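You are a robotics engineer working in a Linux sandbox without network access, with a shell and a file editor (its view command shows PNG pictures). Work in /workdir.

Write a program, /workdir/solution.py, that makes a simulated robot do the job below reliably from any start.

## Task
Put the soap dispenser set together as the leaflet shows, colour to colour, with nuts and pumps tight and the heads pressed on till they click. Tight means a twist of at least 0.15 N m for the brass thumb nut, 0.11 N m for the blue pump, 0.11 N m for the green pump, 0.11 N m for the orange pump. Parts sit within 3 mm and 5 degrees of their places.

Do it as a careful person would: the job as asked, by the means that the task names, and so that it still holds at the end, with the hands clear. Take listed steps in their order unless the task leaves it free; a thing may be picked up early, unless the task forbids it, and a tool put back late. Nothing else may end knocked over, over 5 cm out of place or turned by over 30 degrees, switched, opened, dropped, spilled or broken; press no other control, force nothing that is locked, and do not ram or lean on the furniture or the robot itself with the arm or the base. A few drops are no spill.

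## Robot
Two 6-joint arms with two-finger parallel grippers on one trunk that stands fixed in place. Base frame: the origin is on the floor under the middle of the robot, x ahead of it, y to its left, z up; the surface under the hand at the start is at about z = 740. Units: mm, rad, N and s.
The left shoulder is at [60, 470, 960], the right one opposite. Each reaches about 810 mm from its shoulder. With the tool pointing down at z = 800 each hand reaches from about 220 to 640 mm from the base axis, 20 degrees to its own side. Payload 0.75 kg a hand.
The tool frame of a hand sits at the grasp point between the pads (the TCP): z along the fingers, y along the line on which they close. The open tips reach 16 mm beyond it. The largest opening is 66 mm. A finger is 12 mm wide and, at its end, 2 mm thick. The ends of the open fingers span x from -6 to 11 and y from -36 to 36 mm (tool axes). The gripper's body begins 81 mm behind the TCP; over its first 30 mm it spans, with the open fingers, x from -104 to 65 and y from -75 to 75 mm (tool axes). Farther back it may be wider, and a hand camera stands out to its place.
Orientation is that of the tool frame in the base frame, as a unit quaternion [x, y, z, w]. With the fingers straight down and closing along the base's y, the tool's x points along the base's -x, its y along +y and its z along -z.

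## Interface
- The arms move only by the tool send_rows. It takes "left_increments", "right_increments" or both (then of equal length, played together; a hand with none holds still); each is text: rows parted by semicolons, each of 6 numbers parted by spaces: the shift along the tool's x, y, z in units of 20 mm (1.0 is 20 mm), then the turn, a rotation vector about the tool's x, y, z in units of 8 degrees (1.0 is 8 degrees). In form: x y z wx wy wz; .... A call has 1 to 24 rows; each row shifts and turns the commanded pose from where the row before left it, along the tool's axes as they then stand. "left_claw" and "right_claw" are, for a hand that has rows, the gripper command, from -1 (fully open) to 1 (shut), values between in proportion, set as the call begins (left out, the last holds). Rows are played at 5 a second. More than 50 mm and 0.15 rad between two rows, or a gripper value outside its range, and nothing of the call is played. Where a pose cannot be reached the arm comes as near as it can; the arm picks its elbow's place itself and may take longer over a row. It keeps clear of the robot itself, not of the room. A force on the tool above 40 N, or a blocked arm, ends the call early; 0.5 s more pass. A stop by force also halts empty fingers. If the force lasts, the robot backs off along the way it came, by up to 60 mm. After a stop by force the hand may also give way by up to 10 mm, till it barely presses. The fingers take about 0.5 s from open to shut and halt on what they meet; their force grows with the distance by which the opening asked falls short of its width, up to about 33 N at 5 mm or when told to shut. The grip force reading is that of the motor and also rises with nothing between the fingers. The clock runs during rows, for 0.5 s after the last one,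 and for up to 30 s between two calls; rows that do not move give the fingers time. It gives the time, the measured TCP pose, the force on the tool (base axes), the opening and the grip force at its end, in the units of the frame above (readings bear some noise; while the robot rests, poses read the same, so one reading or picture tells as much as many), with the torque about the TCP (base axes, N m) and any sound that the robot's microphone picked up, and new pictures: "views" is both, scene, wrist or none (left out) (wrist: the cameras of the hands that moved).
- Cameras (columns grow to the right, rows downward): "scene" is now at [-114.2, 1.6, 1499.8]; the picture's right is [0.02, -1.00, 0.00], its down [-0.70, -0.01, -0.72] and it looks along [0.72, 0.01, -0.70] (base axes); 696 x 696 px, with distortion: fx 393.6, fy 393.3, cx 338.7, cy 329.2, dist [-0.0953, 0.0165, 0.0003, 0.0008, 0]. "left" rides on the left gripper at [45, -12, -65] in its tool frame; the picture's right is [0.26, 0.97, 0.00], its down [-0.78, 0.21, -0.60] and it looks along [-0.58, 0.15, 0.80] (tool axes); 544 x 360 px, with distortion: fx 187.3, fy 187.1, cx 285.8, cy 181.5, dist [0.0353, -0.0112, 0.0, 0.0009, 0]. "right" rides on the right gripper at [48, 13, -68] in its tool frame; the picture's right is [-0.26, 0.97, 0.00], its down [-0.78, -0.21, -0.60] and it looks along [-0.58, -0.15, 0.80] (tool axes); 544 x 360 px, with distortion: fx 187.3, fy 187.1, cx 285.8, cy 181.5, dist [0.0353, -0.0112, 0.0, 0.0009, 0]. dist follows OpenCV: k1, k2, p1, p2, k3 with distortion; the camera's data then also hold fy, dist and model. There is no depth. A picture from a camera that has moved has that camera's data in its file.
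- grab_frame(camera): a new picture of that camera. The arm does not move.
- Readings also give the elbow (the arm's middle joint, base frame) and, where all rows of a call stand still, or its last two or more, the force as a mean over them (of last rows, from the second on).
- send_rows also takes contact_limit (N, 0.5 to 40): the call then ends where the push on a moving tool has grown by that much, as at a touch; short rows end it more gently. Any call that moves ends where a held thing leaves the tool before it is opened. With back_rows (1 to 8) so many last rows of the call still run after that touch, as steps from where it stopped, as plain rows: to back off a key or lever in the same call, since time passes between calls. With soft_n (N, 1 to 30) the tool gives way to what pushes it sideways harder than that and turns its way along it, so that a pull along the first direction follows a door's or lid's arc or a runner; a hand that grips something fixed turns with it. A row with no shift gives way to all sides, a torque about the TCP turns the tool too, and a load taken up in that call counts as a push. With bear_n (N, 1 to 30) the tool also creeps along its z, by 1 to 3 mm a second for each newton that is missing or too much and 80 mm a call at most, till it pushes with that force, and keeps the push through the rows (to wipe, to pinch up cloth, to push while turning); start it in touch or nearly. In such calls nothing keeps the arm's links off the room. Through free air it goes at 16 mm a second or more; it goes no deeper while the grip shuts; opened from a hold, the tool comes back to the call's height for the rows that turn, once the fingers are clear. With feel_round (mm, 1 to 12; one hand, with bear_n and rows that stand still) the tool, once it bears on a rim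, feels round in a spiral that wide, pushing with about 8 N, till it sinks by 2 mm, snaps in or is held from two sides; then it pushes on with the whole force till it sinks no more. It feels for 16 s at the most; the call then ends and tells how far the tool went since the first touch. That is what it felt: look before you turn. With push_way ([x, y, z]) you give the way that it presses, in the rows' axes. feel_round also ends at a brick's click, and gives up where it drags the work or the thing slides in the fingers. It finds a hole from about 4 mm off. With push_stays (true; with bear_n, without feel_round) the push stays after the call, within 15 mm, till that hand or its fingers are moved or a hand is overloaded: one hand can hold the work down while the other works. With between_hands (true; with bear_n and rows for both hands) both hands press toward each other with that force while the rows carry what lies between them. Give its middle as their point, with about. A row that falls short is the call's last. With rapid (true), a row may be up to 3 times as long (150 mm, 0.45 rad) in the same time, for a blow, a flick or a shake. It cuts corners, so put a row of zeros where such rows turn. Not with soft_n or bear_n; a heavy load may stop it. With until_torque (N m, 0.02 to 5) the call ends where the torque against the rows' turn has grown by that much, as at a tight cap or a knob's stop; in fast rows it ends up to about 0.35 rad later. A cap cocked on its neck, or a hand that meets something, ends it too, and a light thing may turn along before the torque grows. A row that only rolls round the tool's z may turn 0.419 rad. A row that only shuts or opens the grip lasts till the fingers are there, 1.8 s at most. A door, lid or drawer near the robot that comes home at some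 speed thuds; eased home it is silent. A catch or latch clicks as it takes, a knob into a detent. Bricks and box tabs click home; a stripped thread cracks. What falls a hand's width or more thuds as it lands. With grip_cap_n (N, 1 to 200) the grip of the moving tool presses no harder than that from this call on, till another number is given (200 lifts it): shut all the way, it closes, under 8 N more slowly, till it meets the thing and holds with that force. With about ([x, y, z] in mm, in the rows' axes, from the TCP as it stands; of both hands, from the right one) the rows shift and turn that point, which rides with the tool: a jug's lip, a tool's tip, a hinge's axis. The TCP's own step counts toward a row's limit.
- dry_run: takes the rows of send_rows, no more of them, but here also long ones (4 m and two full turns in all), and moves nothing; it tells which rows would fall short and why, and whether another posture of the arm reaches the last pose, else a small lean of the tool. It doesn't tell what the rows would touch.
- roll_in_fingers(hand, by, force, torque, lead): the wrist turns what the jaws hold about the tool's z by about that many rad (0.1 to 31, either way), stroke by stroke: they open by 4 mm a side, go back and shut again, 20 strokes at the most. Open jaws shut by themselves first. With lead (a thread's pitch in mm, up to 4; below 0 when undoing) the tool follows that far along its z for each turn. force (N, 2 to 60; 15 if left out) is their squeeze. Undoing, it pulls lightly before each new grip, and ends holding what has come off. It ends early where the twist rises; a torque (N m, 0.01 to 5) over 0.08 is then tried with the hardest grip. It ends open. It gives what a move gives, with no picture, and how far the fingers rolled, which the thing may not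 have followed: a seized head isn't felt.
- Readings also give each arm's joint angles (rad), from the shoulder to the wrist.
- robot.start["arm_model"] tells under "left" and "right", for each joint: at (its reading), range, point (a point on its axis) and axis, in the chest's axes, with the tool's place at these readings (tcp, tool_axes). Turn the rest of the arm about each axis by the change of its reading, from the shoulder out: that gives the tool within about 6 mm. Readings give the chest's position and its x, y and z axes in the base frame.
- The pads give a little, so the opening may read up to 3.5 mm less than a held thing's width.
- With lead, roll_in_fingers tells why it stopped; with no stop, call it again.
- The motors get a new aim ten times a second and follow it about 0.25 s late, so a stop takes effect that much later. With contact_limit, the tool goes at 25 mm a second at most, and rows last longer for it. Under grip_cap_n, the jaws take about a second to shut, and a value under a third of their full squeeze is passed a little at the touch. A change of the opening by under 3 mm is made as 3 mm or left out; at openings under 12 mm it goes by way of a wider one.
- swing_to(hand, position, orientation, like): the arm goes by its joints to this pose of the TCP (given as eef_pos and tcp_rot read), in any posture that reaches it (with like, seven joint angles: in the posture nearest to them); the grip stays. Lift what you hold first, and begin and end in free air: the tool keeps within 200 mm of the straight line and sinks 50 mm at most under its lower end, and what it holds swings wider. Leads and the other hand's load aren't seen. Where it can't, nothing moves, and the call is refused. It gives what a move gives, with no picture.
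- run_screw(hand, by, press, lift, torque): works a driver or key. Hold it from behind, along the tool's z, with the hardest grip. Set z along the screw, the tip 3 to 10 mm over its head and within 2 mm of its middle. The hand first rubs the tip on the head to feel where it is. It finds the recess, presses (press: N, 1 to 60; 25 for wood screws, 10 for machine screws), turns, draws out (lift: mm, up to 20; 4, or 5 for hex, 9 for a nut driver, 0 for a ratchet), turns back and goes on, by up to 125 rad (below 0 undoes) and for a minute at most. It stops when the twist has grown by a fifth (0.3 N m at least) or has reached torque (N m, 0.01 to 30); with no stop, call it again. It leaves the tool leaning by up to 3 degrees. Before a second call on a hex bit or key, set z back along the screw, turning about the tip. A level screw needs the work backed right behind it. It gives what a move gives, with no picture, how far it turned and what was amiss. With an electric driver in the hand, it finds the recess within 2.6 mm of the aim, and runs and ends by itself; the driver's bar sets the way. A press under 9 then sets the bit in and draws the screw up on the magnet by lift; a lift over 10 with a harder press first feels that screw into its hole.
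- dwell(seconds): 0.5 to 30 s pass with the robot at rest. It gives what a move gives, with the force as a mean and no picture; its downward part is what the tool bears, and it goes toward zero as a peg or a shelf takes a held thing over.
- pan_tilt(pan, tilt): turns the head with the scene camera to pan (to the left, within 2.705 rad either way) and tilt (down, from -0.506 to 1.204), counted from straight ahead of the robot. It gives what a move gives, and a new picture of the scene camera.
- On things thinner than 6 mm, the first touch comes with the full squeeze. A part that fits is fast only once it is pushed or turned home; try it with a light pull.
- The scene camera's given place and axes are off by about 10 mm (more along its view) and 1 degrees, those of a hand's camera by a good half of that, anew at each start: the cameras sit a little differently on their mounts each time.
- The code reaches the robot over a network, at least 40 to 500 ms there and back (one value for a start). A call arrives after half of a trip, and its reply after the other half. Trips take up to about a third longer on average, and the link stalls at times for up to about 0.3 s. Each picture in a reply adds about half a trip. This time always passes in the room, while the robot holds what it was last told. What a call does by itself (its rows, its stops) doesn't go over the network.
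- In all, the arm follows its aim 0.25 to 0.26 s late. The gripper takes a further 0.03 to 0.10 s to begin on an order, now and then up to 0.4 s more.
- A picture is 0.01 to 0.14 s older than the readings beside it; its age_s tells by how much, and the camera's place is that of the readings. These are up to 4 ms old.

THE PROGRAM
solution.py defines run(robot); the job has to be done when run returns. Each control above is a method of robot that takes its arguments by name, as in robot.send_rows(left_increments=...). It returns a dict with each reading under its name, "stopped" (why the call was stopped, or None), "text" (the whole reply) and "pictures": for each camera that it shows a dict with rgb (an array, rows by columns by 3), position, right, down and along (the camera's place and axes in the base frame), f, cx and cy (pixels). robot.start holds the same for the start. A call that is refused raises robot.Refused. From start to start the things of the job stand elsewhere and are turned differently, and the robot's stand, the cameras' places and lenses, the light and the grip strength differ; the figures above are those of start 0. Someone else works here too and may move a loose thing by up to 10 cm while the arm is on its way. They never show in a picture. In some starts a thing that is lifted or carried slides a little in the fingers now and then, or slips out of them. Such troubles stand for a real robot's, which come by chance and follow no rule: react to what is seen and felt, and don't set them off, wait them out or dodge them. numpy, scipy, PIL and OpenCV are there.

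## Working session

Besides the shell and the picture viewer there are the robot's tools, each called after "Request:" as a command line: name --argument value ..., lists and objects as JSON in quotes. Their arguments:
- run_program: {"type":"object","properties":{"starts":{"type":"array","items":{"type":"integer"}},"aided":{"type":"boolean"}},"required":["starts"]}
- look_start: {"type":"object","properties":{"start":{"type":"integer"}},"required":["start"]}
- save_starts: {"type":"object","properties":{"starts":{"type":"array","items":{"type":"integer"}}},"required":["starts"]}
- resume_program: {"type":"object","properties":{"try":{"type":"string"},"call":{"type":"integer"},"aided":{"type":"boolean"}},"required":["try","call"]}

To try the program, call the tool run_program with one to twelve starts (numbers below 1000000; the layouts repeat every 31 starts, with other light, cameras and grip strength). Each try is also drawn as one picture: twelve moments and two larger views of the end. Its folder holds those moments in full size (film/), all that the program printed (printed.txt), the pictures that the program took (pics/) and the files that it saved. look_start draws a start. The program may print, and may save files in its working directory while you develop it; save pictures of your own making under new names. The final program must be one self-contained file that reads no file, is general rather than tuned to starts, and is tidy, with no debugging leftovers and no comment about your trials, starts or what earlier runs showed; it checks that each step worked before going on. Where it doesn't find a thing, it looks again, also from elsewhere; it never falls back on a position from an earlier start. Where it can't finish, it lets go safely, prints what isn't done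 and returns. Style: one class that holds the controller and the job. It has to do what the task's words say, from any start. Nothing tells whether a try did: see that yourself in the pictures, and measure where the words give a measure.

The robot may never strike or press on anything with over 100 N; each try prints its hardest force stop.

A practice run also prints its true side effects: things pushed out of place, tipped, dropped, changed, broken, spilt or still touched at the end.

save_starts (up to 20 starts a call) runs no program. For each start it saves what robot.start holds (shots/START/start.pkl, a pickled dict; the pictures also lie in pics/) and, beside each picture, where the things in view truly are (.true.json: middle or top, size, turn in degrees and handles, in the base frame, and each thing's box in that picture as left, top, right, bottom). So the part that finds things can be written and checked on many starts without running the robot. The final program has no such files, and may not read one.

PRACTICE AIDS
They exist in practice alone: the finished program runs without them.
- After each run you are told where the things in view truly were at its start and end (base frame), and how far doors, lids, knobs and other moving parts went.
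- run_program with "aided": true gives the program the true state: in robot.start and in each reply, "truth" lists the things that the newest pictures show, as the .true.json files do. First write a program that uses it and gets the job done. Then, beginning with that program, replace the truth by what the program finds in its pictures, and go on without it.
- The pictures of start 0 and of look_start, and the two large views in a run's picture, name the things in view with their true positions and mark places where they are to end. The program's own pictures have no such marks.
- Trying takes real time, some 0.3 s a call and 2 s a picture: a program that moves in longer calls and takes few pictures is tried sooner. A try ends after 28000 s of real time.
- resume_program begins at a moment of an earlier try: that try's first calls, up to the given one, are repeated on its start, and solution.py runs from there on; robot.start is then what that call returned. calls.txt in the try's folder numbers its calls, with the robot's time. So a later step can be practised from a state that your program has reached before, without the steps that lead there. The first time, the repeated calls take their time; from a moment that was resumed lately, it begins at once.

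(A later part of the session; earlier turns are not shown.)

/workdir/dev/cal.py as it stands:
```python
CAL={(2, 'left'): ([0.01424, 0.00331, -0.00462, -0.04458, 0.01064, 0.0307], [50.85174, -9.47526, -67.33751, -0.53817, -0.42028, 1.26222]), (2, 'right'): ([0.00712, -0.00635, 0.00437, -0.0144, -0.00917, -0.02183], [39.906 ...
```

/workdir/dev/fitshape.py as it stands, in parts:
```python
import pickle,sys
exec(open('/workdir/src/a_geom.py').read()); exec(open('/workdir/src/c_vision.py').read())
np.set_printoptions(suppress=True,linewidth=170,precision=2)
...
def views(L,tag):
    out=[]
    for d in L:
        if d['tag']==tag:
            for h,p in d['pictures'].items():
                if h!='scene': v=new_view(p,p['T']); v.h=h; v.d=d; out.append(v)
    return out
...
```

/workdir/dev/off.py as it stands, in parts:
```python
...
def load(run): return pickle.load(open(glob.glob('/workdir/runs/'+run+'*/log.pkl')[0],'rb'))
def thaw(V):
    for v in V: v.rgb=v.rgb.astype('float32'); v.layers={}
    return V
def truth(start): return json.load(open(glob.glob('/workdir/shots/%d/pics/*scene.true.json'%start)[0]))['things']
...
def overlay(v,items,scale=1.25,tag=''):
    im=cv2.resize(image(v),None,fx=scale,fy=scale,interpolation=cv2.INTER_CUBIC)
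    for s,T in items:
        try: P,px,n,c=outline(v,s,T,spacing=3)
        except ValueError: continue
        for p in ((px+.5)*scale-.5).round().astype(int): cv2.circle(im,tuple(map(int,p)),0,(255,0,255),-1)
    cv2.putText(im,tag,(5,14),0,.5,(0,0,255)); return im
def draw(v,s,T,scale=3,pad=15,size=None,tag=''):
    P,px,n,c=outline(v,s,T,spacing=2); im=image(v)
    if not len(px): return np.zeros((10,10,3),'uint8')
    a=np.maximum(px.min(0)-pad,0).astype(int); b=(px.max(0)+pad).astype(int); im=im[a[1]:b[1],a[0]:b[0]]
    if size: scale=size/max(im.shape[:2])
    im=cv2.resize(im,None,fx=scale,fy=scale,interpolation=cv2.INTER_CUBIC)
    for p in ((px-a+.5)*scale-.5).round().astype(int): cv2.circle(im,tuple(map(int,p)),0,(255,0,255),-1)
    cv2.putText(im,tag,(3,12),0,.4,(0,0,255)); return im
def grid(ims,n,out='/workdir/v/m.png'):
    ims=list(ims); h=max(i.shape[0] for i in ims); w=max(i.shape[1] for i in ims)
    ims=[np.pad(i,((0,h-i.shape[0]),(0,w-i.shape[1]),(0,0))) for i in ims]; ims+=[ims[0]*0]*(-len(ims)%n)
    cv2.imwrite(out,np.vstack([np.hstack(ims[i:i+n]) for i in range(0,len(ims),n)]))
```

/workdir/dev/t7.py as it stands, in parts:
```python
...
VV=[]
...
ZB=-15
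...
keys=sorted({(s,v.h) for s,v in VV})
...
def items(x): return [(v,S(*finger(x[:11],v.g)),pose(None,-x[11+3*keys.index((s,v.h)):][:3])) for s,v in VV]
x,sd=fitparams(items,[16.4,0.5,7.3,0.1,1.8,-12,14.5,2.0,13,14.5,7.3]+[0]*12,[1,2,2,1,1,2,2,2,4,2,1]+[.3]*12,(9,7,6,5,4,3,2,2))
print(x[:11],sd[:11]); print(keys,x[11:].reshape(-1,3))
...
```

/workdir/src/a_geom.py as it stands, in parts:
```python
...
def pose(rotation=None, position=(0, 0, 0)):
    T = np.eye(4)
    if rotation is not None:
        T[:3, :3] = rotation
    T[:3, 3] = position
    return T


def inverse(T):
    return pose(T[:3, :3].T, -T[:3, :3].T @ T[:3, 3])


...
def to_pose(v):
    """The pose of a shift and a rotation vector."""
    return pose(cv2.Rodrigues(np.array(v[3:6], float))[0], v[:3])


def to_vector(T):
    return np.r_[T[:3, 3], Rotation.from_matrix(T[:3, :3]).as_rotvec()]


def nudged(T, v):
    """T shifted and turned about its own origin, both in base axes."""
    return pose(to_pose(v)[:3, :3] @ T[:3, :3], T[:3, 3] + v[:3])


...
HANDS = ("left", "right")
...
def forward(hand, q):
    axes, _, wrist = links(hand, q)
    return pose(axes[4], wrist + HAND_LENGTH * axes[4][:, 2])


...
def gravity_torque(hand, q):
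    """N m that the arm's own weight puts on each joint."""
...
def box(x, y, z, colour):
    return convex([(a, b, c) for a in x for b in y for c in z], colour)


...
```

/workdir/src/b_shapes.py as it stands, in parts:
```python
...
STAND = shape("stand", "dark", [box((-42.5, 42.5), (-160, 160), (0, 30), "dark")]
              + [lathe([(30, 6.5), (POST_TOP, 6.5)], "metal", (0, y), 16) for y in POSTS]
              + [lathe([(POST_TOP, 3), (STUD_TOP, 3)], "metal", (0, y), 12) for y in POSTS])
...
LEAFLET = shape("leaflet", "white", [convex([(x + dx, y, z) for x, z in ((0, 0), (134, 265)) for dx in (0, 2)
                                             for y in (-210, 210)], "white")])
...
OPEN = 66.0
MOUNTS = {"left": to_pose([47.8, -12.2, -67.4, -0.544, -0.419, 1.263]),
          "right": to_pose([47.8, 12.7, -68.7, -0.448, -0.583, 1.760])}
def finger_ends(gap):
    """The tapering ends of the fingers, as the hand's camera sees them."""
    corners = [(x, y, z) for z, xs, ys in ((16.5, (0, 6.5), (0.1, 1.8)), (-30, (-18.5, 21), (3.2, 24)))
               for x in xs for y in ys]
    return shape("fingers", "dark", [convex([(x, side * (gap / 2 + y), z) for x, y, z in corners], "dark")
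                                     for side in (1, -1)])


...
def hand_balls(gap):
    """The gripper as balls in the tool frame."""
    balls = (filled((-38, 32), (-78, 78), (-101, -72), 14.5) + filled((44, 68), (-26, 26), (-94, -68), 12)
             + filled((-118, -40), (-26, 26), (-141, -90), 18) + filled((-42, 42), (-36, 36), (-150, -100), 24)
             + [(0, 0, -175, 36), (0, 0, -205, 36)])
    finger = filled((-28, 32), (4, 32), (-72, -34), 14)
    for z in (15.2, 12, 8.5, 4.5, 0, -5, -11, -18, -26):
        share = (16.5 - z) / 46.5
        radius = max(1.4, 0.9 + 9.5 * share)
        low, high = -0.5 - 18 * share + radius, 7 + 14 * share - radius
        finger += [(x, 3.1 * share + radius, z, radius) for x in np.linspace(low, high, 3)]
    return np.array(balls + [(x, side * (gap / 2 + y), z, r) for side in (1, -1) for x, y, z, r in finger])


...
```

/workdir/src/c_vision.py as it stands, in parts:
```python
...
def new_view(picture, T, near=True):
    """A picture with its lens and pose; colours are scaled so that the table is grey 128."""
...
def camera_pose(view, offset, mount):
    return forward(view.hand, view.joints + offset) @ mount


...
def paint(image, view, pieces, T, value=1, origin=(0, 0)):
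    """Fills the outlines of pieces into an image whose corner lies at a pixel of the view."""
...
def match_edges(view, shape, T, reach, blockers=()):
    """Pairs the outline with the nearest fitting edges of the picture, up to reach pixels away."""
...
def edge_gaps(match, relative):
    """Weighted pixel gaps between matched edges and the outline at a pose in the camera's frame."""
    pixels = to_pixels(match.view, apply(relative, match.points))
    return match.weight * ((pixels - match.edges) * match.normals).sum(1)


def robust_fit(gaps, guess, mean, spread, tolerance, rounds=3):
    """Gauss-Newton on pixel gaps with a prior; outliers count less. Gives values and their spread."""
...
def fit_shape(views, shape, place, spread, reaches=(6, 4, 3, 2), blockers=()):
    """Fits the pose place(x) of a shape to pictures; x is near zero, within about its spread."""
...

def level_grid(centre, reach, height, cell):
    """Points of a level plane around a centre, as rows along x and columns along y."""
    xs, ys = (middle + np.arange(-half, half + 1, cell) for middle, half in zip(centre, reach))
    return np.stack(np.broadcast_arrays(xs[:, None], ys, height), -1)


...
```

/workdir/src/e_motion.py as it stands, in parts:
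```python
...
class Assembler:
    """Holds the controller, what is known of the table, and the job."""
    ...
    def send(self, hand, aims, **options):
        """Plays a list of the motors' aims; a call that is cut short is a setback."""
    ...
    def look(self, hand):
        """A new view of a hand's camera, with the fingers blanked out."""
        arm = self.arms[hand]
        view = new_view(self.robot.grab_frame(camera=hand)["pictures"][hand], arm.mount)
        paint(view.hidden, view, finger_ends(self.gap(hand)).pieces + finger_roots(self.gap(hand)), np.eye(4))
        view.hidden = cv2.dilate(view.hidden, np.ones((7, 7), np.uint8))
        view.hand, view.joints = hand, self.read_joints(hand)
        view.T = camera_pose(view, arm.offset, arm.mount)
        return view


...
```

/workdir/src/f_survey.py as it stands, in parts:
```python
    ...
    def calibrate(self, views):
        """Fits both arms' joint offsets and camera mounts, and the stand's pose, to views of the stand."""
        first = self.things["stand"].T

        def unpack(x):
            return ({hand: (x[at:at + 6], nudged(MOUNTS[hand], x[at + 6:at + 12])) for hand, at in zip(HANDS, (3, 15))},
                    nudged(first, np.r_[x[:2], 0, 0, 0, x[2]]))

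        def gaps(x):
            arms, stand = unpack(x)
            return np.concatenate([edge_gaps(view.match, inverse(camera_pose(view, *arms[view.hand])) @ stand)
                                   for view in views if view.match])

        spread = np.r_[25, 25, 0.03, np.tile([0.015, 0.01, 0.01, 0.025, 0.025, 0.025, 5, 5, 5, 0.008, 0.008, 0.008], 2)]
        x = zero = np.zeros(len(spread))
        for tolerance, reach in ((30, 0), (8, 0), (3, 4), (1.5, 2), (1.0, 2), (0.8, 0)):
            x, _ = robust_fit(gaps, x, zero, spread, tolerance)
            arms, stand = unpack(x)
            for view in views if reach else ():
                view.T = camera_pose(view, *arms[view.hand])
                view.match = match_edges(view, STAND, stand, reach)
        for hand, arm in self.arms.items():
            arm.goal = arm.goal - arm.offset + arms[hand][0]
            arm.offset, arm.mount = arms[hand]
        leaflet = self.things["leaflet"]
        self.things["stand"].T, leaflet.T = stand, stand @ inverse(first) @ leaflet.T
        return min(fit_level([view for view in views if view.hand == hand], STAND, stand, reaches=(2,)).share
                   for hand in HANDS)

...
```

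View /workdir/v/m.png

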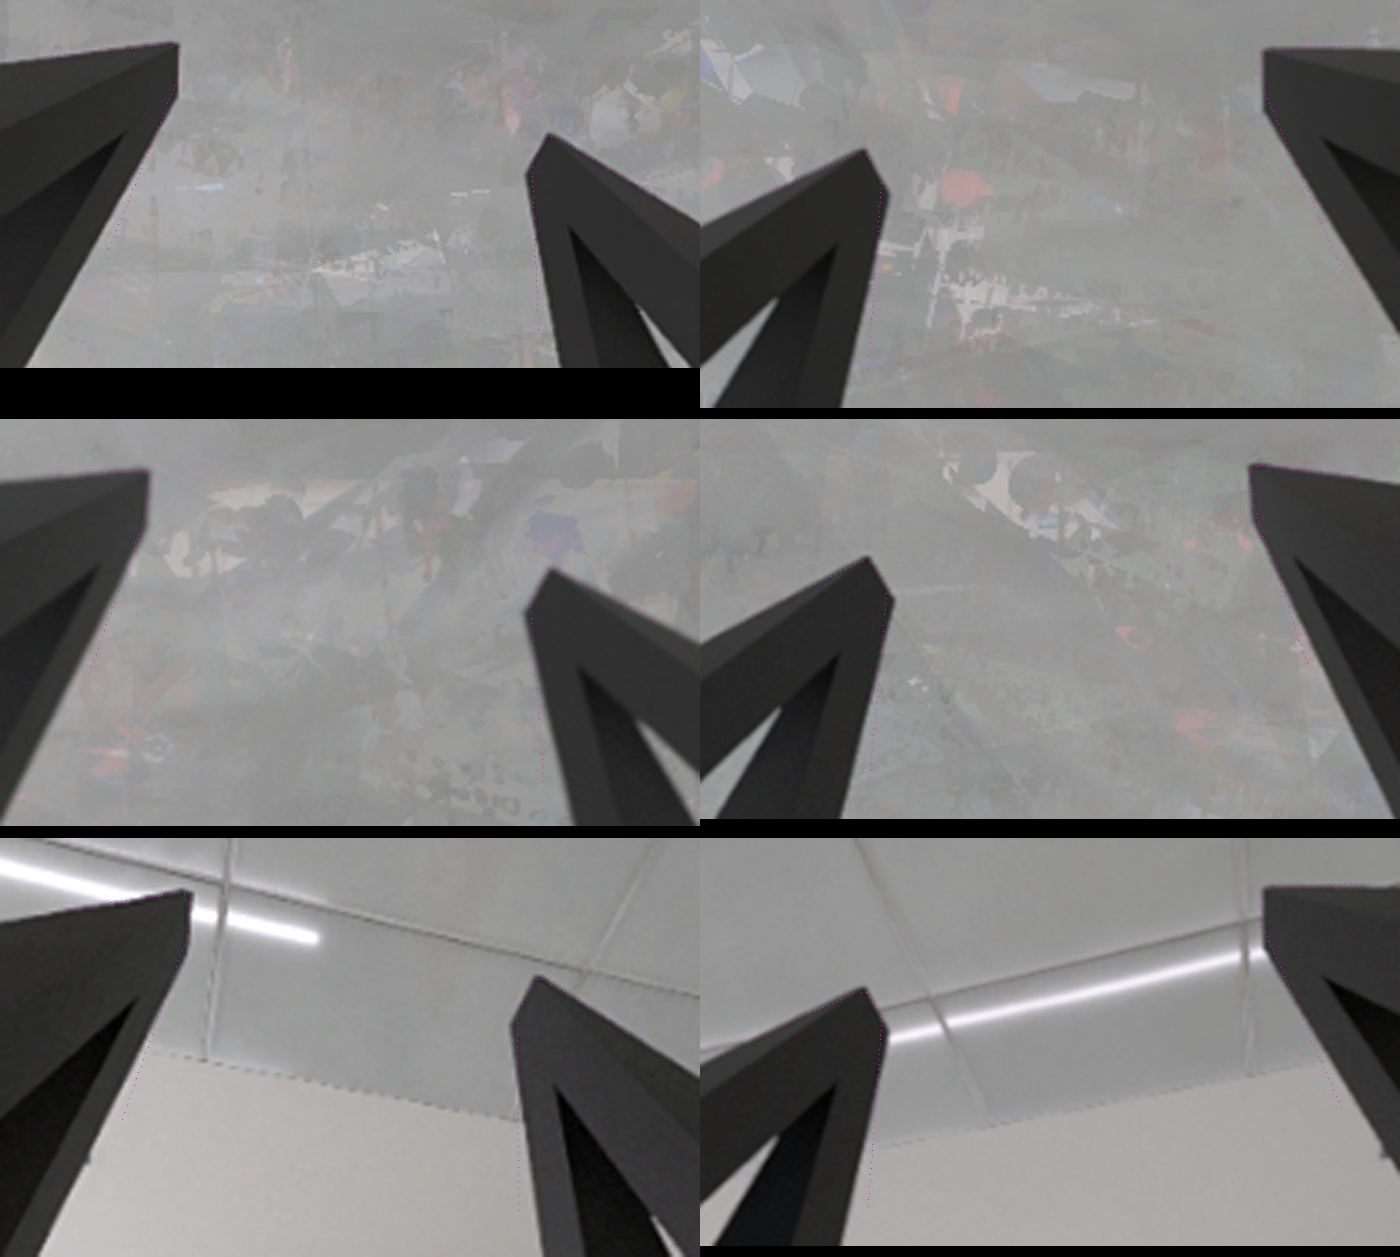

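```bash
cd /workdir && python3 - <<'EOF'
s=open('dev/t7.py').read()
s=s[:s.index('x,sd=fitparams')]+'''
x0=np.array([16.5,0.5,7,0.1,1.8,-12,14.5,2.0,14,15,7]+[0]*12); x=x0.copy(); spread=np.array([.5,2,2,.5,.5,2,2,1,3,2,.5]+[.3]*12)
def pts(p,gap):
    zt,xa,xb,yi,yo,xc,xd,yi2,yo2,xd2,xb2=p
    P=[(xa,yi,zt),(xb,yi,zt),(xa,yo,zt),(xb2,yo,zt),(xc,yi2,ZB),(xd,yi2,ZB),(xc,yo2,ZB),(xd2,yo2,ZB)]
    return np.array([[(a,s*(gap/2+b),c) for a,b,c in P] for s in (1,-1)]).reshape(-1,3)
for reach in (8,6,4,3,2,2):
    ms=[]
    for v,s,T in items(x):
        m=match_edges(v,s,T,reach); P=pts(x[:11],v.g); W=np.zeros((len(m.points),16))
        for n,p in enumerate(m.points):
            best=9
            for i in range(16):
                for j in range(i//8*8,i):
                    t=np.clip((p-P[i])@(P[j]-P[i])/((P[j]-P[i])**2).sum(),0,1); d=np.linalg.norm(P[i]+t*(P[j]-P[i])-p)
                    if d<best: best=d; W[n]=0; W[n,i]=1-t; W[n,j]=t
        m.W=W; ms.append(m)
    def gaps(x):
        out=[]
        for m,(s,v) in zip(ms,VV):
            m.points=m.W@pts(x[:11],v.g); out.append(edge_gaps(m,inverse(v.T)@pose(None,-x[11+3*keys.index((s,v.h)):][:3])))
        return np.concatenate(out)
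    x,sd=robust_fit(gaps,x,x0,spread,.35*reach+.2)
print(np.median(np.abs(gaps(x)))); print(x[:11],sd[:11]); print(keys,x[11:].reshape(-1,3))
grid([draw(*it,size=700) for it in items(x)[:4]],2)
'''
open('dev/t7.py','w').write(s)
EOF
python3 dev/t7.py
```

```text
[(2, 'l', 66.1), (2, 'r', 66.1), (3, 'l', 66.1), (3, 'r', 66.1), (2, 'l', 66.0), (2, 'l', 52.0), (2, 'l', 38.0), (2, 'l', 24.0), (2, 'r', 66.0), (2, 'r', 52.0), (2, 'r', 38.0), (2, 'r', 24.0), (3, 'l', 66.0), (3, 'l', 52.0), (3, 'l', 38.0), (3, 'l', 24.0), (3, 'r', 66.0), (3, 'r', 52.0), (3, 'r', 38.0), (3, 'r', 24.0)]
0.13458040460821663
[ 16.85  -2.21   7.41   0.19   1.45 -12.31  14.32   2.65  14.44  14.62   7.72] [0.19 0.17 0.23 0.04 0.15 0.25 1.99 0.1  0.38 0.21 0.16]
[(2, 'left'), (2, 'right'), (3, 'left'), (3, 'right')] [[-0.11 -0.21  0.19]
 [ 0.27 -0.12 -0.81]
 [-0.36 -0.07  1.08]
 [ 0.01  0.01 -0.59]]
```

View /workdir/v/m.png

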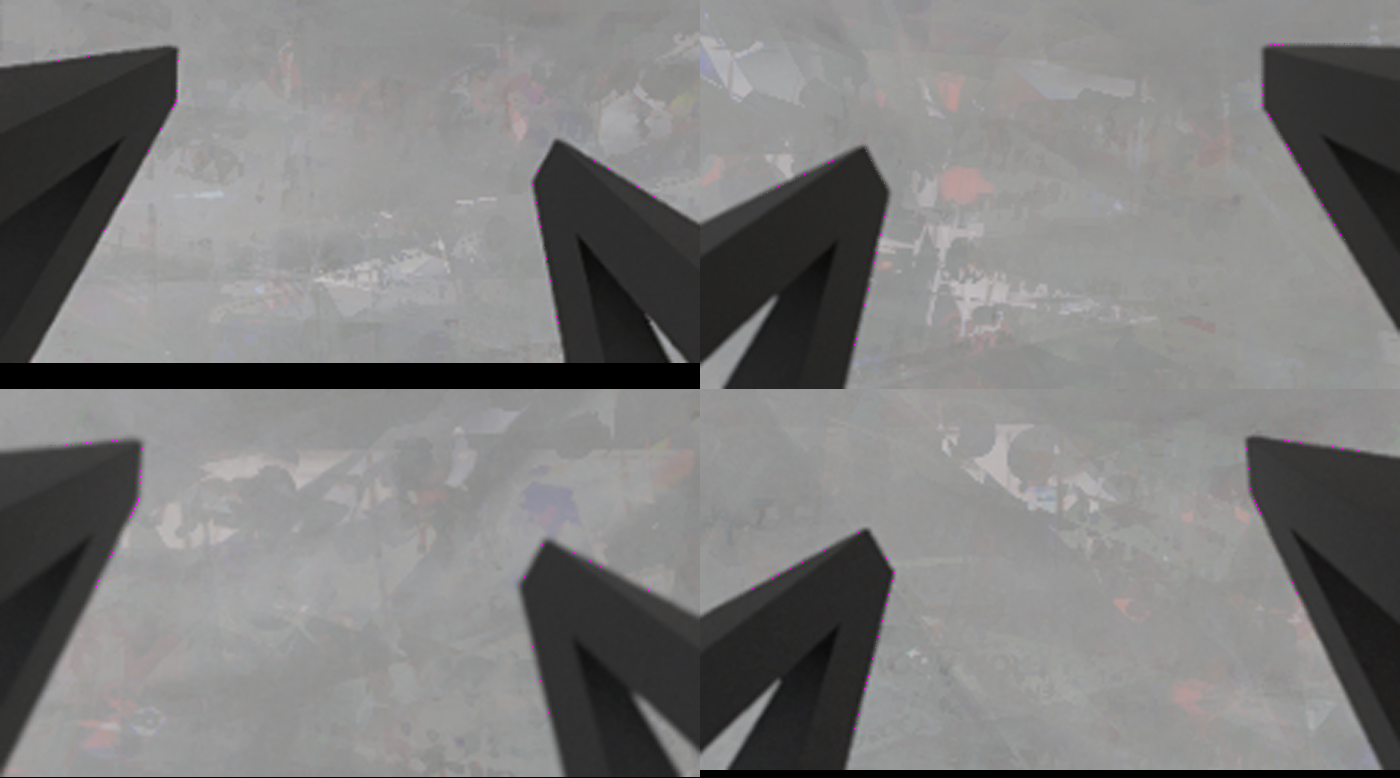

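```bash
cd /workdir && python3 - <<'EOF'
s=open('src/b_shapes.py').read()
s=s.replace("((16.5, (0, 6.5), (0.1, 1.8)), (-30, (-18.5, 21), (3.2, 24)))","((16.85, (-2.2, 7.6), (0.2, 1.45)), (-30, (-17.1, 17.9), (3.8, 20.6)))")
s=s.replace("""        radius = max(1.4, 0.9 + 9.5 * share)
        low, high = -0.5 - 18 * share + radius, 7 + 14 * share - radius
        finger += [(x, 3.1 * share + radius, z, radius) for x in np.linspace(low, high, 3)]""",
"""        radius = max(1.4, 0.8 + 8.5 * share)
        low, high = -2.4 - 15 * share + radius, 7.8 + 11 * share - radius
        finger += [(x, 3.6 * share + radius, z, radius) for x in np.linspace(low, high, 3)]""")
open('src/b_shapes.py','w').write(s)
s=open('src/c_vision.py').read()
s=s.replace('''def level_grid(''','''def match_fingers(views, mount):
    """The open fingers' edges in a blend of views, in which all that lies behind them is blurred away."""
    blend = Record(**vars(views[0]))
    blend.rgb = np.sort([view.rgb for view in views], 0)[2 * len(views) // 3]
    blend.hidden, blend.layers, blend.T = np.zeros_like(blend.hidden), {}, mount
    paint(blend.hidden, blend, [box((-17, 18), (side * 34, side * 58), (-32, -15), None) for side in (1, -1)], np.eye(4))
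    fit = fit_shape([blend], finger_ends(OPEN), lambda x: pose(None, x), (5, 5, 5), (24, 12, 6, 3, 2))
    return match_edges(blend, finger_ends(OPEN), fit.T, 2)


def level_grid(''')
open('src/c_vision.py','w').write(s)
s=open('src/f_survey.py').read()
s=s.replace('''        first = self.things["stand"].T

''','''        first = self.things["stand"].T
        fingers = {hand: match_fingers([view for view in views if view.hand == hand], MOUNTS[hand]) for hand in HANDS}

''')
s=s.replace('''                                   for view in views if view.match])''','''                                   for view in views if view.match]
                                  + [edge_gaps(fingers[hand], inverse(arms[hand][1])) for hand in HANDS])''')
open('src/f_survey.py','w').write(s)
EOF
cat > dev/t8.py <<'EOF'
exec(open('/workdir/dev/off.py').read())
for st in (2,3):
    V,Th,arms=load('032_start%d'%st); thaw(V)
    x=Assembler.__new__(Assembler); x.arms=arms; x.things={'stand':Record(shape=STAND,T=Th['stand']),'leaflet':Record(shape=LEAFLET,T=Th['leaflet'])}
    for v in V[:16]: v.match=match_edges(v,STAND,Th['stand'],2)
    t0=time.time(); print(x.calibrate(V[:16]),x.things['stand'].T[:3,3],time.time()-t0)
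    for h in HANDS:
        a=arms[h]; print(h,a.offset*1000-np.array(CAL[st,h][0])*1000,(to_vector(a.mount)-CAL[st,h][1])*[1,1,1,1000,1000,1000])
    print([round(np.median(np.abs(v.match.offset[v.match.weight>.5])),2) for v in V[:16]])
    print([int(v.match.weight.sum()) for v in V[:16]])
for st in range(31):
    print(st,[(t['name'][0]+t['name'][-4],round(t['centre'][2]),round(t['tilt'])) for t in truth(st) if ('pump' in t['name'] and 'holder' not in t['name'])])
EOF
python3 dev/t8.py
```

```text
0.6150191258874859 [466.57  54.49 740.12] 1.0000357627868652
left [-1.64 -9.75 17.67 -1.9  -9.73  4.27] [-0.31 -0.97  1.1  -5.84  7.54 -1.12]
right [  6.79  10.86 -11.57  -1.64   1.72   7.58] [ 0.48 -0.32 -0.9  -0.24  0.88 -6.34]
[np.float64(0.79), np.float64(0.3), np.float64(0.16), np.float64(0.37), np.float64(0.68), np.float64(0.27), np.float64(0.21), np.float64(1.19), np.float64(0.32), np.float64(0.34), np.float64(0.27), np.float64(0.36), np.float64(0.26), np.float64(0.14), np.float64(0.18), np.float64(0.31)]
[145, 259, 219, 183, 147, 241, 159, 163, 249, 252, 256, 204, 177, 262, 127, 199]
0.7578017997672818 [472.99   1.1  739.95] 0.9836175441741943
left [-8.5   0.49 -2.26  6.92  0.78 -3.69] [ 0.16  0.18 -0.04 -1.8  -0.56  4.15]
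right [-0.63  6.36 -6.95  4.22  1.98  1.57] [ 0.02 -0.35 -0.9  -0.85  3.05 -2.1 ]
[np.float64(0.42), np.float64(0.24), np.float64(0.24), np.float64(0.13), np.float64(0.27), np.float64(0.24), np.float64(0.29), np.float64(0.24), np.float64(0.13), np.float64(0.16), np.float64(0.19), np.float64(0.39), np.float64(0.27), np.float64(0.21), np.float64(0.47), np.float64(0.22)]
[207, 177, 217, 127, 232, 222, 162, 129, 119, 231, 175, 191, 256, 259, 145, 183]
0 [('bp', 754, 88), ('bh', 751, 0), ('gp', 754, 88), ('gh', 751, 0), ('op', 754, 88), ('oh', 751, 0)]
1 [('bp', 754, 88), ('bh', 751, 0), ('gp', 754, 88), ('gh', 751, 0), ('op', 754, 88), ('oh', 751, 0)]
2 [('bp', 754, 88), ('bh', 751, 0), ('gp', 746, 74), ('gh', 751, 0), ('op', 755, 89), ('oh', 751, 0)]
3 [('bp', 754, 88), ('bh', 751, 0), ('gp', 754, 88), ('gh', 751, 0), ('op', 758, 88), ('oh', 751, 0)]
4 [('bp', 754, 88), ('bh', 751, 0), ('gp', 753, 80), ('gh', 751, 0), ('op', 754, 88), ('oh', 751, 0)]
5 [('bp', 754, 88), ('bh', 751, 0), ('gp', 754, 88), ('gh', 751, 0), ('op', 757, 87), ('oh', 751, 0)]
6 [('bp', 754, 88), ('bh', 751, 0), ('gp', 754, 88), ('gh', 751, 0), ('op', 754, 88), ('oh', 751, 0)]
7 [('bp', 754, 88), ('bh', 751, 0), ('gp', 754, 88), ('gh', 763, 0), ('op', 754, 88), ('oh', 751, 0)]
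8 [('bp', 754, 88), ('bh', 751, 0), ('gp', 758, 88), ('op', 752, 81), ('oh', 751, 0)]
9 [('bp', 754, 88), ('bh', 751, 0), ('gp', 754, 88), ('gh', 751, 0), ('op', 754, 88), ('oh', 751, 0)]
10 [('bp', 754, 88), ('bh', 751, 0), ('gp', 754, 88), ('gh', 751, 0), ('op', 754, 88), ('oh', 751, 0)]
11 [('bp', 754, 88), ('bh', 751, 0), ('gp', 754, 89), ('gh', 751, 0), ('op', 754, 88)]
12 [('bp', 754, 88), ('bh', 751, 0), ('gp', 754, 88), ('gh', 751, 180), ('op', 754, 88), ('oh', 751, 0)]
13 [('bp', 754, 88), ('bh', 751, 0), ('gp', 754, 88), ('gh', 763, 0), ('op', 754, 88), ('oh', 751, 0)]
14 [('bp', 754, 88), ('gp', 754, 88), ('gh', 751, 0), ('op', 754, 88), ('oh', 763, 0)]
15 [('bp', 754, 88), ('bh', 751, 0), ('gp', 754, 88), ('gh', 751, 0), ('op', 754, 88), ('oh', 763, 0)]
16 [('bp', 753, 86), ('bh', 751, 0), ('gp', 754, 88), ('gh', 751, 0), ('op', 754, 88), ('oh', 751, 0)]
17 [('bp', 754, 88), ('bh', 751, 0), ('gp', 754, 88), ('gh', 751, 0), ('op', 754, 88), ('oh', 751, 0)]
18 [('bp', 755, 89), ('bh', 751, 0), ('gp', 754, 88), ('gh', 751, 0), ('op', 754, 88), ('oh', 751, 0)]
19 [('bp', 754, 88), ('bh', 751, 0), ('gp', 754, 88), ('gh', 751, 0), ('op', 754, 88), ('oh', 751, 0)]
20 [('bp', 754, 88), ('bh', 751, 0), ('gp', 754, 88), ('gh', 751, 0), ('op', 754, 88), ('oh', 751, 0)]
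21 [('bp', 754, 88), ('bh', 751, 0), ('gp', 754, 88), ('gh', 750, 90), ('op', 754, 88), ('oh', 751, 0)]
22 [('bp', 753, 87), ('bh', 763, 0), ('gp', 754, 88), ('gh', 751, 0), ('op', 754, 88), ('oh', 751, 0)]
23 [('bp', 754, 88), ('bh', 751, 0), ('gp', 754, 88), ('gh', 751, 180), ('op', 753, 87), ('oh', 751, 0)]
24 [('bp', 758, 88), ('bh', 751, 0), ('gp', 754, 88), ('gh', 763, 0), ('op', 754, 88), ('oh', 751, 0)]
25 [('bp', 754, 88), ('bh', 751, 0), ('gp', 754, 88), ('gh', 751, 0), ('op', 754, 88), ('oh', 751, 0)]
26 [('bp', 754, 88), ('bh', 751, 0), ('gh', 751, 0), ('op', 754, 88), ('oh', 751, 0)]
27 [('bp', 754, 88), ('bh', 751, 0), ('gp', 755, 89), ('gh', 763, 0), ('op', 754, 88), ('oh', 751, 0)]
28 [('bp', 754, 88), ('bh', 751, 0), ('gp', 754, 88), ('gh', 751, 0), ('op', 755, 89), ('oh', 751, 0)]
29 [('bp', 754, 88), ('bh', 751, 0), ('gp', 754, 88), ('gh', 751, 0), ('op', 754, 88), ('oh', 751, 0)]
30 [('bp', 754, 88), ('bh', 751, 0), ('gp', 754, 88), ('gh', 751, 0), ('op', 754, 88), ('oh', 751, 0)]
```

```bash
cd /workdir && cat >> dev/t8.py <<'EOF'
EOF
cat > dev/t9.py <<'EOF'
exec(open('/workdir/dev/off.py').read())
st=2
V,Th,arms=load('032_start%d'%st); thaw(V)
S=pose(None,[468,50,740])
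for v in V[:16]:
    a=CAL[st,v.hand]; v.T=camera_pose(v,np.array(a[0]),to_pose(a[1]))
    f=fit_shape([v],STAND,lambda x:nudged(S,x),(6,6,6,.03,.03,.03),(6,4,3,2,2))
    print(v.hand[0],v.joints,gravity_torque(v.hand,v.joints)[1:],'|',f.x*[1,1,1,57,57,57],round(f.share,2))
EOF
python3 dev/t9.py; head -50 runs/032_start2/calls.txt | cut -c1-200; cat runs/032_start2/pics/006_left.json | head -c 900
```

```text
l [ 0.13  0.59  1.46  0.92  1.3  -1.97] [ 7.14  3.04 -0.59 -0.26  0.  ] | [-2.33  4.96  3.56 -0.17  0.29 -0.44] 0.45
l [ 0.85  0.3   1.51 -0.18  1.04 -2.58] [ 6.19  3.48  0.06  0.11 -0.  ] | [-1.07  2.53  0.78  0.31 -0.11  0.08] 0.83
l [ 1.3   0.34  1.9  -1.09  0.98  1.99] [ 5.81  2.89  0.5  -0.27 -0.  ] | [-0.27  0.4   2.82 -0.28 -0.68 -0.16] 0.85
l [0.36 0.26 1.74 0.67 0.92 2.52] [ 5.72  3.25 -0.33 -0.01 -0.05] | [-0.59  1.99 -0.02 -0.07 -0.3   0.01] 0.54
l [ 0.77  0.72  0.73 -0.06  1.63  2.33] [ 8.01  3.39  0.14 -0.04  0.01] | [ 1.15  1.11  8.26 -2.69 -0.37  0.38] 0.83
l [ 0.77 -0.03  2.45  0.37 -0.16 -0.32] [ 3.79  2.96  0.03  0.63 -0.  ] | [-1.4   0.76  1.63 -0.03 -0.22 -0.26] 0.78
l [ 1.16  0.55  1.27  2.51 -1.33  0.1 ] [7.2  3.25 0.43 0.15 0.07] | [ 0.19  2.08  2.57 -0.01 -0.44 -0.17] 0.9
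l [ 0.49  0.55  1.1  -2.8  -1.39  0.27] [ 7.33  3.41 -0.29  0.05 -0.04] | [-0.92  2.64  0.62  0.43 -0.21  0.01] 0.57
r [ 0.43  0.38  1.84  1.19  0.75 -1.82] [ 6.25  3.15 -0.44 -0.16  0.  ] | [ 0.06  0.93  0.59 -0.31 -0.2  -0.02] 0.82
r [ 1.    0.19  2.14  1.4  -0.23 -1.2 ] [5.24 3.15 0.14 0.24 0.  ] | [ 1.82 -0.46  0.93 -0.09 -0.24  0.28] 0.84
r [ 0.66  0.2   2.12 -1.51 -0.29  1.25] [ 5.3   3.14 -0.18  0.21 -0.  ] | [-0.82  0.86  0.66 -0.1   0.11  0.19] 0.86
r [ 0.49  0.66  1.08 -2.53 -1.25  0.16] [ 7.82  3.43 -0.45  0.03 -0.07] | [-1.71  1.59  1.99  0.08  0.03 -0.08] 0.6
r [ 1.2   0.62  1.15  2.53 -1.2  -0.19] [7.67 3.43 0.45 0.02 0.07] | [ 2.27 -2.61  0.68  0.02 -0.66  0.02] 0.82
r [ 0.98  0.62  0.98 -0.21  1.26 -2.47] [ 7.8   3.57  0.08  0.11 -0.  ] | [ 0.61  0.3   0.94 -0.22 -0.19  0.01] 0.85
r [0.71 0.64 0.95 0.23 1.29 2.42] [ 7.88  3.57 -0.09  0.11  0.  ] | [ 4.29  3.9  15.44  0.39 -1.54 -0.2 ] 0.77
r [ 1.36  0.63  1.4  -0.98  1.13  1.81] [ 7.51  3.26  0.59 -0.15  0.  ] | [ 1.88 -0.64  1.45  0.49 -0.28  0.5 ] 0.78
1 1.8 s swing_to
2 3.4 s swing_to
3 5.0 s swing_to
4 6.5 s pan_tilt
5 10.1 s swing_to
6 10.5 s grab_frame
7 12.0 s swing_to
8 14.3 s swing_to
9 14.7 s grab_frame
10 16.2 s swing_to
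11 19.0 s swing_to
12 21.7 s swing_to
13 22.1 s grab_frame
14 23.7 s swing_to
15 25.6 s swing_to
16 27.6 s swing_to
17 28.9 s swing_to
18 29.2 s grab_frame
19 31.8 s swing_to
20 32.2 s grab_frame
21 34.7 s swing_to
22 36.7 s swing_to
23 37.0 s grab_frame
24 39.7 s swing_to
25 42.0 s swing_to
26 42.3 s grab_frame
27 45.2 s swing_to
28 47.8 s swing_to
29 50.3 s swing_to
30 52.8 s swing_to
31 53.2 s grab_frame
32 56.3 s swing_to
33 58.9 s swing_to
34 61.3 s swing_to
35 61.6 s grab_frame
36 64.2 s swing_to
37 64.5 s grab_frame
38 67.6 s swing_to
39 70.3 s swing_to
40 70.7 s grab_frame
41 73.3 s swing_to
42 73.6 s grab_frame
43 76.5 s swing_to
44 79.0 s swing_to
45 81.5 s swing_to
46 84.0 s swing_to
47 84.3 s grab_frame
48 87.3 s swing_to
49 89.9 s swing_to
50 90.2 s grab_frame
{"position": [512.9, 338.3, 916.0], "right": [0.9802, -0.0063, -0.198], "down": [0.1968, -0.0796, 0.9772], "along": [-0.0219, -0.9968, -0.0769], "f": 187.3, "cx": 285.8, "cy": 181.5, "fy": 187.1, "dist": [0.0353, -0.0112, 0.0, 0.0009, 0], "model": "radial", "age_s": 0.04}
```

```bash
cd /workdir && cat > dev/t10.py <<'EOF'
exec(open('/workdir/dev/off.py').read())
for st in (2,3):
  V,Th,arms=load('032_start%d'%st)
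  fs=[f for f in sorted(glob.glob('/workdir/runs/032_start%d/pics/*.json'%st)) if 'scene' not in f and '000_' not in f and 'true' not in f]
  P=[json.load(open(f)) for f in fs]
  h=[f.split('_')[-1][:-5] for f in fs]
  for v,p,hh in list(zip(V,P,h))[:(34 if st==2 else 16)]:
    assert hh==v.hand
    C=pose(np.array([p['right'],p['down'],p['along']]).T,p['position'])
    M=to_vector(inverse(forward(v.hand,v.joints))@C)
    print(hh[0],v.joints,M[:3],np.degrees(M[3:]),p['age_s'])
EOF
python3 dev/t10.py
```

```text
l [ 0.13  0.59  1.46  0.92  1.3  -1.97] [ 48.12 -13.1  -66.81] [-31.12 -23.9   72.31] 0.04
l [ 0.85  0.3   1.51 -0.18  1.04 -2.58] [ 47.16 -12.27 -67.62] [-31.1  -24.    72.46] 0.046
l [ 1.3   0.34  1.9  -1.09  0.98  1.99] [ 49.42 -12.   -67.49] [-31.21 -24.21  72.7 ] 0.023
l [0.36 0.26 1.74 0.67 0.92 2.52] [ 46.58 -12.46 -66.72] [-31.31 -24.03  72.27] 0.049
l [ 0.77  0.72  0.73 -0.06  1.63  2.33] [ 47.84 -11.78 -67.49] [-31.24 -24.07  72.4 ] 0.03
l [ 0.77 -0.03  2.45  0.37 -0.16 -0.32] [ 48.7  -13.26 -67.9 ] [-31.19 -23.94  72.47] 0.034
l [ 1.16  0.55  1.27  2.51 -1.33  0.1 ] [ 47.47 -11.28 -67.89] [-31.2  -24.06  72.48] 0.027
l [ 0.49  0.55  1.1  -2.8  -1.39  0.27] [ 46.75 -12.28 -67.33] [-31.06 -24.06  72.46] 0.04
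r [ 0.43  0.38  1.84  1.19  0.75 -1.82] [ 46.95  12.61 -68.16] [-25.76 -33.63 100.85] 0.044
r [ 1.    0.19  2.14  1.4  -0.23 -1.2 ] [ 47.23  12.59 -68.34] [-25.67 -33.6  100.98] 0.032
r [ 0.66  0.2   2.12 -1.51 -0.29  1.25] [ 46.9   12.55 -68.27] [-25.82 -33.49 100.81] 0.047
r [ 0.49  0.66  1.08 -2.53 -1.25  0.16] [ 47.52  12.37 -69.08] [-25.81 -33.22 100.73] 0.051
r [ 1.2   0.62  1.15  2.53 -1.2  -0.19] [ 47.25  12.76 -68.45] [-25.59 -33.37 100.85] 0.027
r [ 0.98  0.62  0.98 -0.21  1.26 -2.47] [ 47.61  12.94 -68.63] [-25.57 -33.41 100.88] 0.049
r [0.71 0.64 0.95 0.23 1.29 2.42] [ 47.59  12.81 -68.54] [-25.5  -33.32 100.96] 0.026
r [ 1.36  0.63  1.4  -0.98  1.13  1.81] [ 46.72  12.28 -68.32] [-25.87 -33.26 100.72] 0.031
l [-0.06  0.21  1.72  0.05  1.21 -0.03] [ 48.26 -12.86 -67.28] [-31.34 -23.99  72.43] 0.044
l [ 0.39  0.32  1.56  0.05  1.26 -0.03] [ 48.12 -13.29 -67.44] [-31.23 -23.94  72.43] 0.032
l [ 0.27  0.5   1.32  0.05  1.04 -0.02] [ 47.78 -13.37 -67.58] [-31.35 -24.09  72.4 ] 0.035
l [ 0.56  0.62  1.18  0.05  0.91 -0.04] [ 47.41  -9.63 -66.93] [-31.51 -23.82  72.14] 0.039
l [ 0.73  0.48  1.32  0.05  1.19 -0.03] [ 48.59 -13.   -67.05] [-31.15 -23.84  72.48] 0.022
l [ 1.    0.3   1.6   0.05  1.24 -0.03] [ 48.68 -13.45 -66.94] [-31.11 -23.84  72.53] 0.023
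l [ 0.62 -0.13  2.15  0.05  1.12 -0.03] [ 49.11 -13.16 -67.49] [-31.42 -24.04  72.46] 0.037
l [-0.1  -0.32  2.33  0.05  1.13 -0.03] [ 48.78 -12.76 -67.24] [-31.3  -23.96  72.39] 0.049
l [-0.05  0.6   1.11  0.05  1.28 -0.03] [ 48.28 -12.7  -67.71] [-31.31 -23.98  72.51] 0.03
r [-0.06  0.2   1.73  0.02  1.22  0.01] [ 47.59  12.55 -68.03] [-25.72 -33.29 100.99] 0.036
r [0.4  0.31 1.57 0.01 1.27 0.02] [ 47.43  12.56 -68.42] [-25.8  -33.42 100.99] 0.053
r [0.28 0.49 1.33 0.02 1.05 0.01] [ 46.19  13.98 -68.08] [-26.18 -33.79 100.97] 0.03
r [0.57 0.61 1.2  0.01 0.92 0.02] [ 46.75   7.57 -68.42] [-25.58 -33.82 101.39] 0.04
r [0.73 0.47 1.33 0.02 1.2  0.02] [ 48.25  12.5  -67.98] [-25.72 -33.39 100.89] 0.041
r [1.   0.28 1.61 0.01 1.25 0.02] [ 48.52  12.45 -68.85] [-25.55 -33.33 100.87] 0.038
r [ 0.63 -0.15  2.17  0.02  1.13  0.01] [ 48.27  12.82 -67.65] [-25.86 -33.34 100.98] 0.056
r [-0.09 -0.33  2.35  0.01  1.13  0.02] [ 47.72  12.59 -68.57] [-25.69 -33.3  100.98] 0.038
r [-0.04  0.6   1.12  0.02  1.3   0.02] [ 47.43  12.81 -68.32] [-25.88 -33.49 100.96] 0.052
l [ 0.25  0.49  1.63  0.98  1.17 -1.98] [ 47.47 -12.61 -66.56] [-31.34 -24.03  72.43] 0.125
l [ 0.87  0.7   0.77 -0.04  1.6  -2.63] [ 47.41 -11.76 -67.12] [-31.18 -23.84  72.36] 0.122
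l [ 1.41  0.78  1.12 -0.85  1.51  1.94] [ 49.27 -13.1  -67.14] [-31.08 -24.08  72.38] 0.102
l [0.77 0.28 1.54 0.11 0.99 2.81] [ 47.85 -11.66 -66.72] [-31.16 -23.86  72.35] 0.115
l [ 1.   -0.01  2.42  1.1  -0.26 -0.88] [ 47.7  -13.44 -67.21] [-31.25 -24.13  72.34] 0.103
l [ 0.69  0.06  2.02 -2.71 -0.52  0.11] [ 47.28 -11.97 -66.73] [-31.16 -23.8   72.4 ] 0.126
l [ 0.41  0.74  0.94 -2.53 -1.55 -0.16] [ 47.94 -11.97 -66.49] [-31.14 -23.96  72.52] 0.12
l [ 1.09  0.66  0.9   2.79 -1.53 -0.13] [ 48.46 -12.1  -67.73] [-31.08 -23.78  72.38] 0.103
r [0.8  0.31 1.48 0.1  1.01 2.84] [ 47.79  12.85 -69.09] [-25.74 -33.33 100.91] 0.124
r [ 1.43  0.84  1.   -0.85  1.55  1.9 ] [ 46.56  12.56 -68.3 ] [-25.86 -33.42 100.77] 0.134
r [ 1.07  0.51  1.17 -0.32  1.3  -2.79] [ 47.56  12.63 -68.95] [-25.73 -33.28 100.77] 0.137
r [ 0.29  0.89  0.89  0.84  1.61 -1.89] [ 46.74  12.38 -68.69] [-25.57 -33.35 100.83] 0.131
r [ 0.36  0.23  2.07  1.25  0.77 -1.97] [ 46.94  12.89 -68.42] [-25.49 -33.45 100.87] 0.109
r [ 1.04  0.03  2.37  1.2  -0.28 -0.96] [ 46.82  12.42 -68.63] [-25.71 -33.44 100.71] 0.123
r [ 1.28  0.73  0.96  2.52 -1.5   0.11] [ 47.87  13.52 -69.18] [-25.64 -33.6  100.88] 0.131
r [ 0.43  0.77  0.88 -2.53 -1.56 -0.13] [ 47.37  12.37 -69.08] [-25.9  -33.13 100.94] 0.12
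```

```bash
cd /workdir && python3 - <<'EOF'
s=open('src/e_motion.py').read()
s=s.replace('''view = new_view(self.robot.grab_frame(camera=hand)["pictures"][hand], arm.mount)''','''view = new_view(self.send(hand, [arm.aim], views="wrist")["pictures"][hand], arm.mount)''')
open('src/e_motion.py','w').write(s)
EOF
cat > dev/t11.py <<'EOF'
exec(open('/workdir/dev/off.py').read())
V,Th,arms=load('032_start3'); thaw(V)
grid([overlay(v,[],.95,str(i)) for i,v in list(enumerate(V))[22:34]],3)
EOF
python3 dev/t11.py
```

```text
(no output)
```

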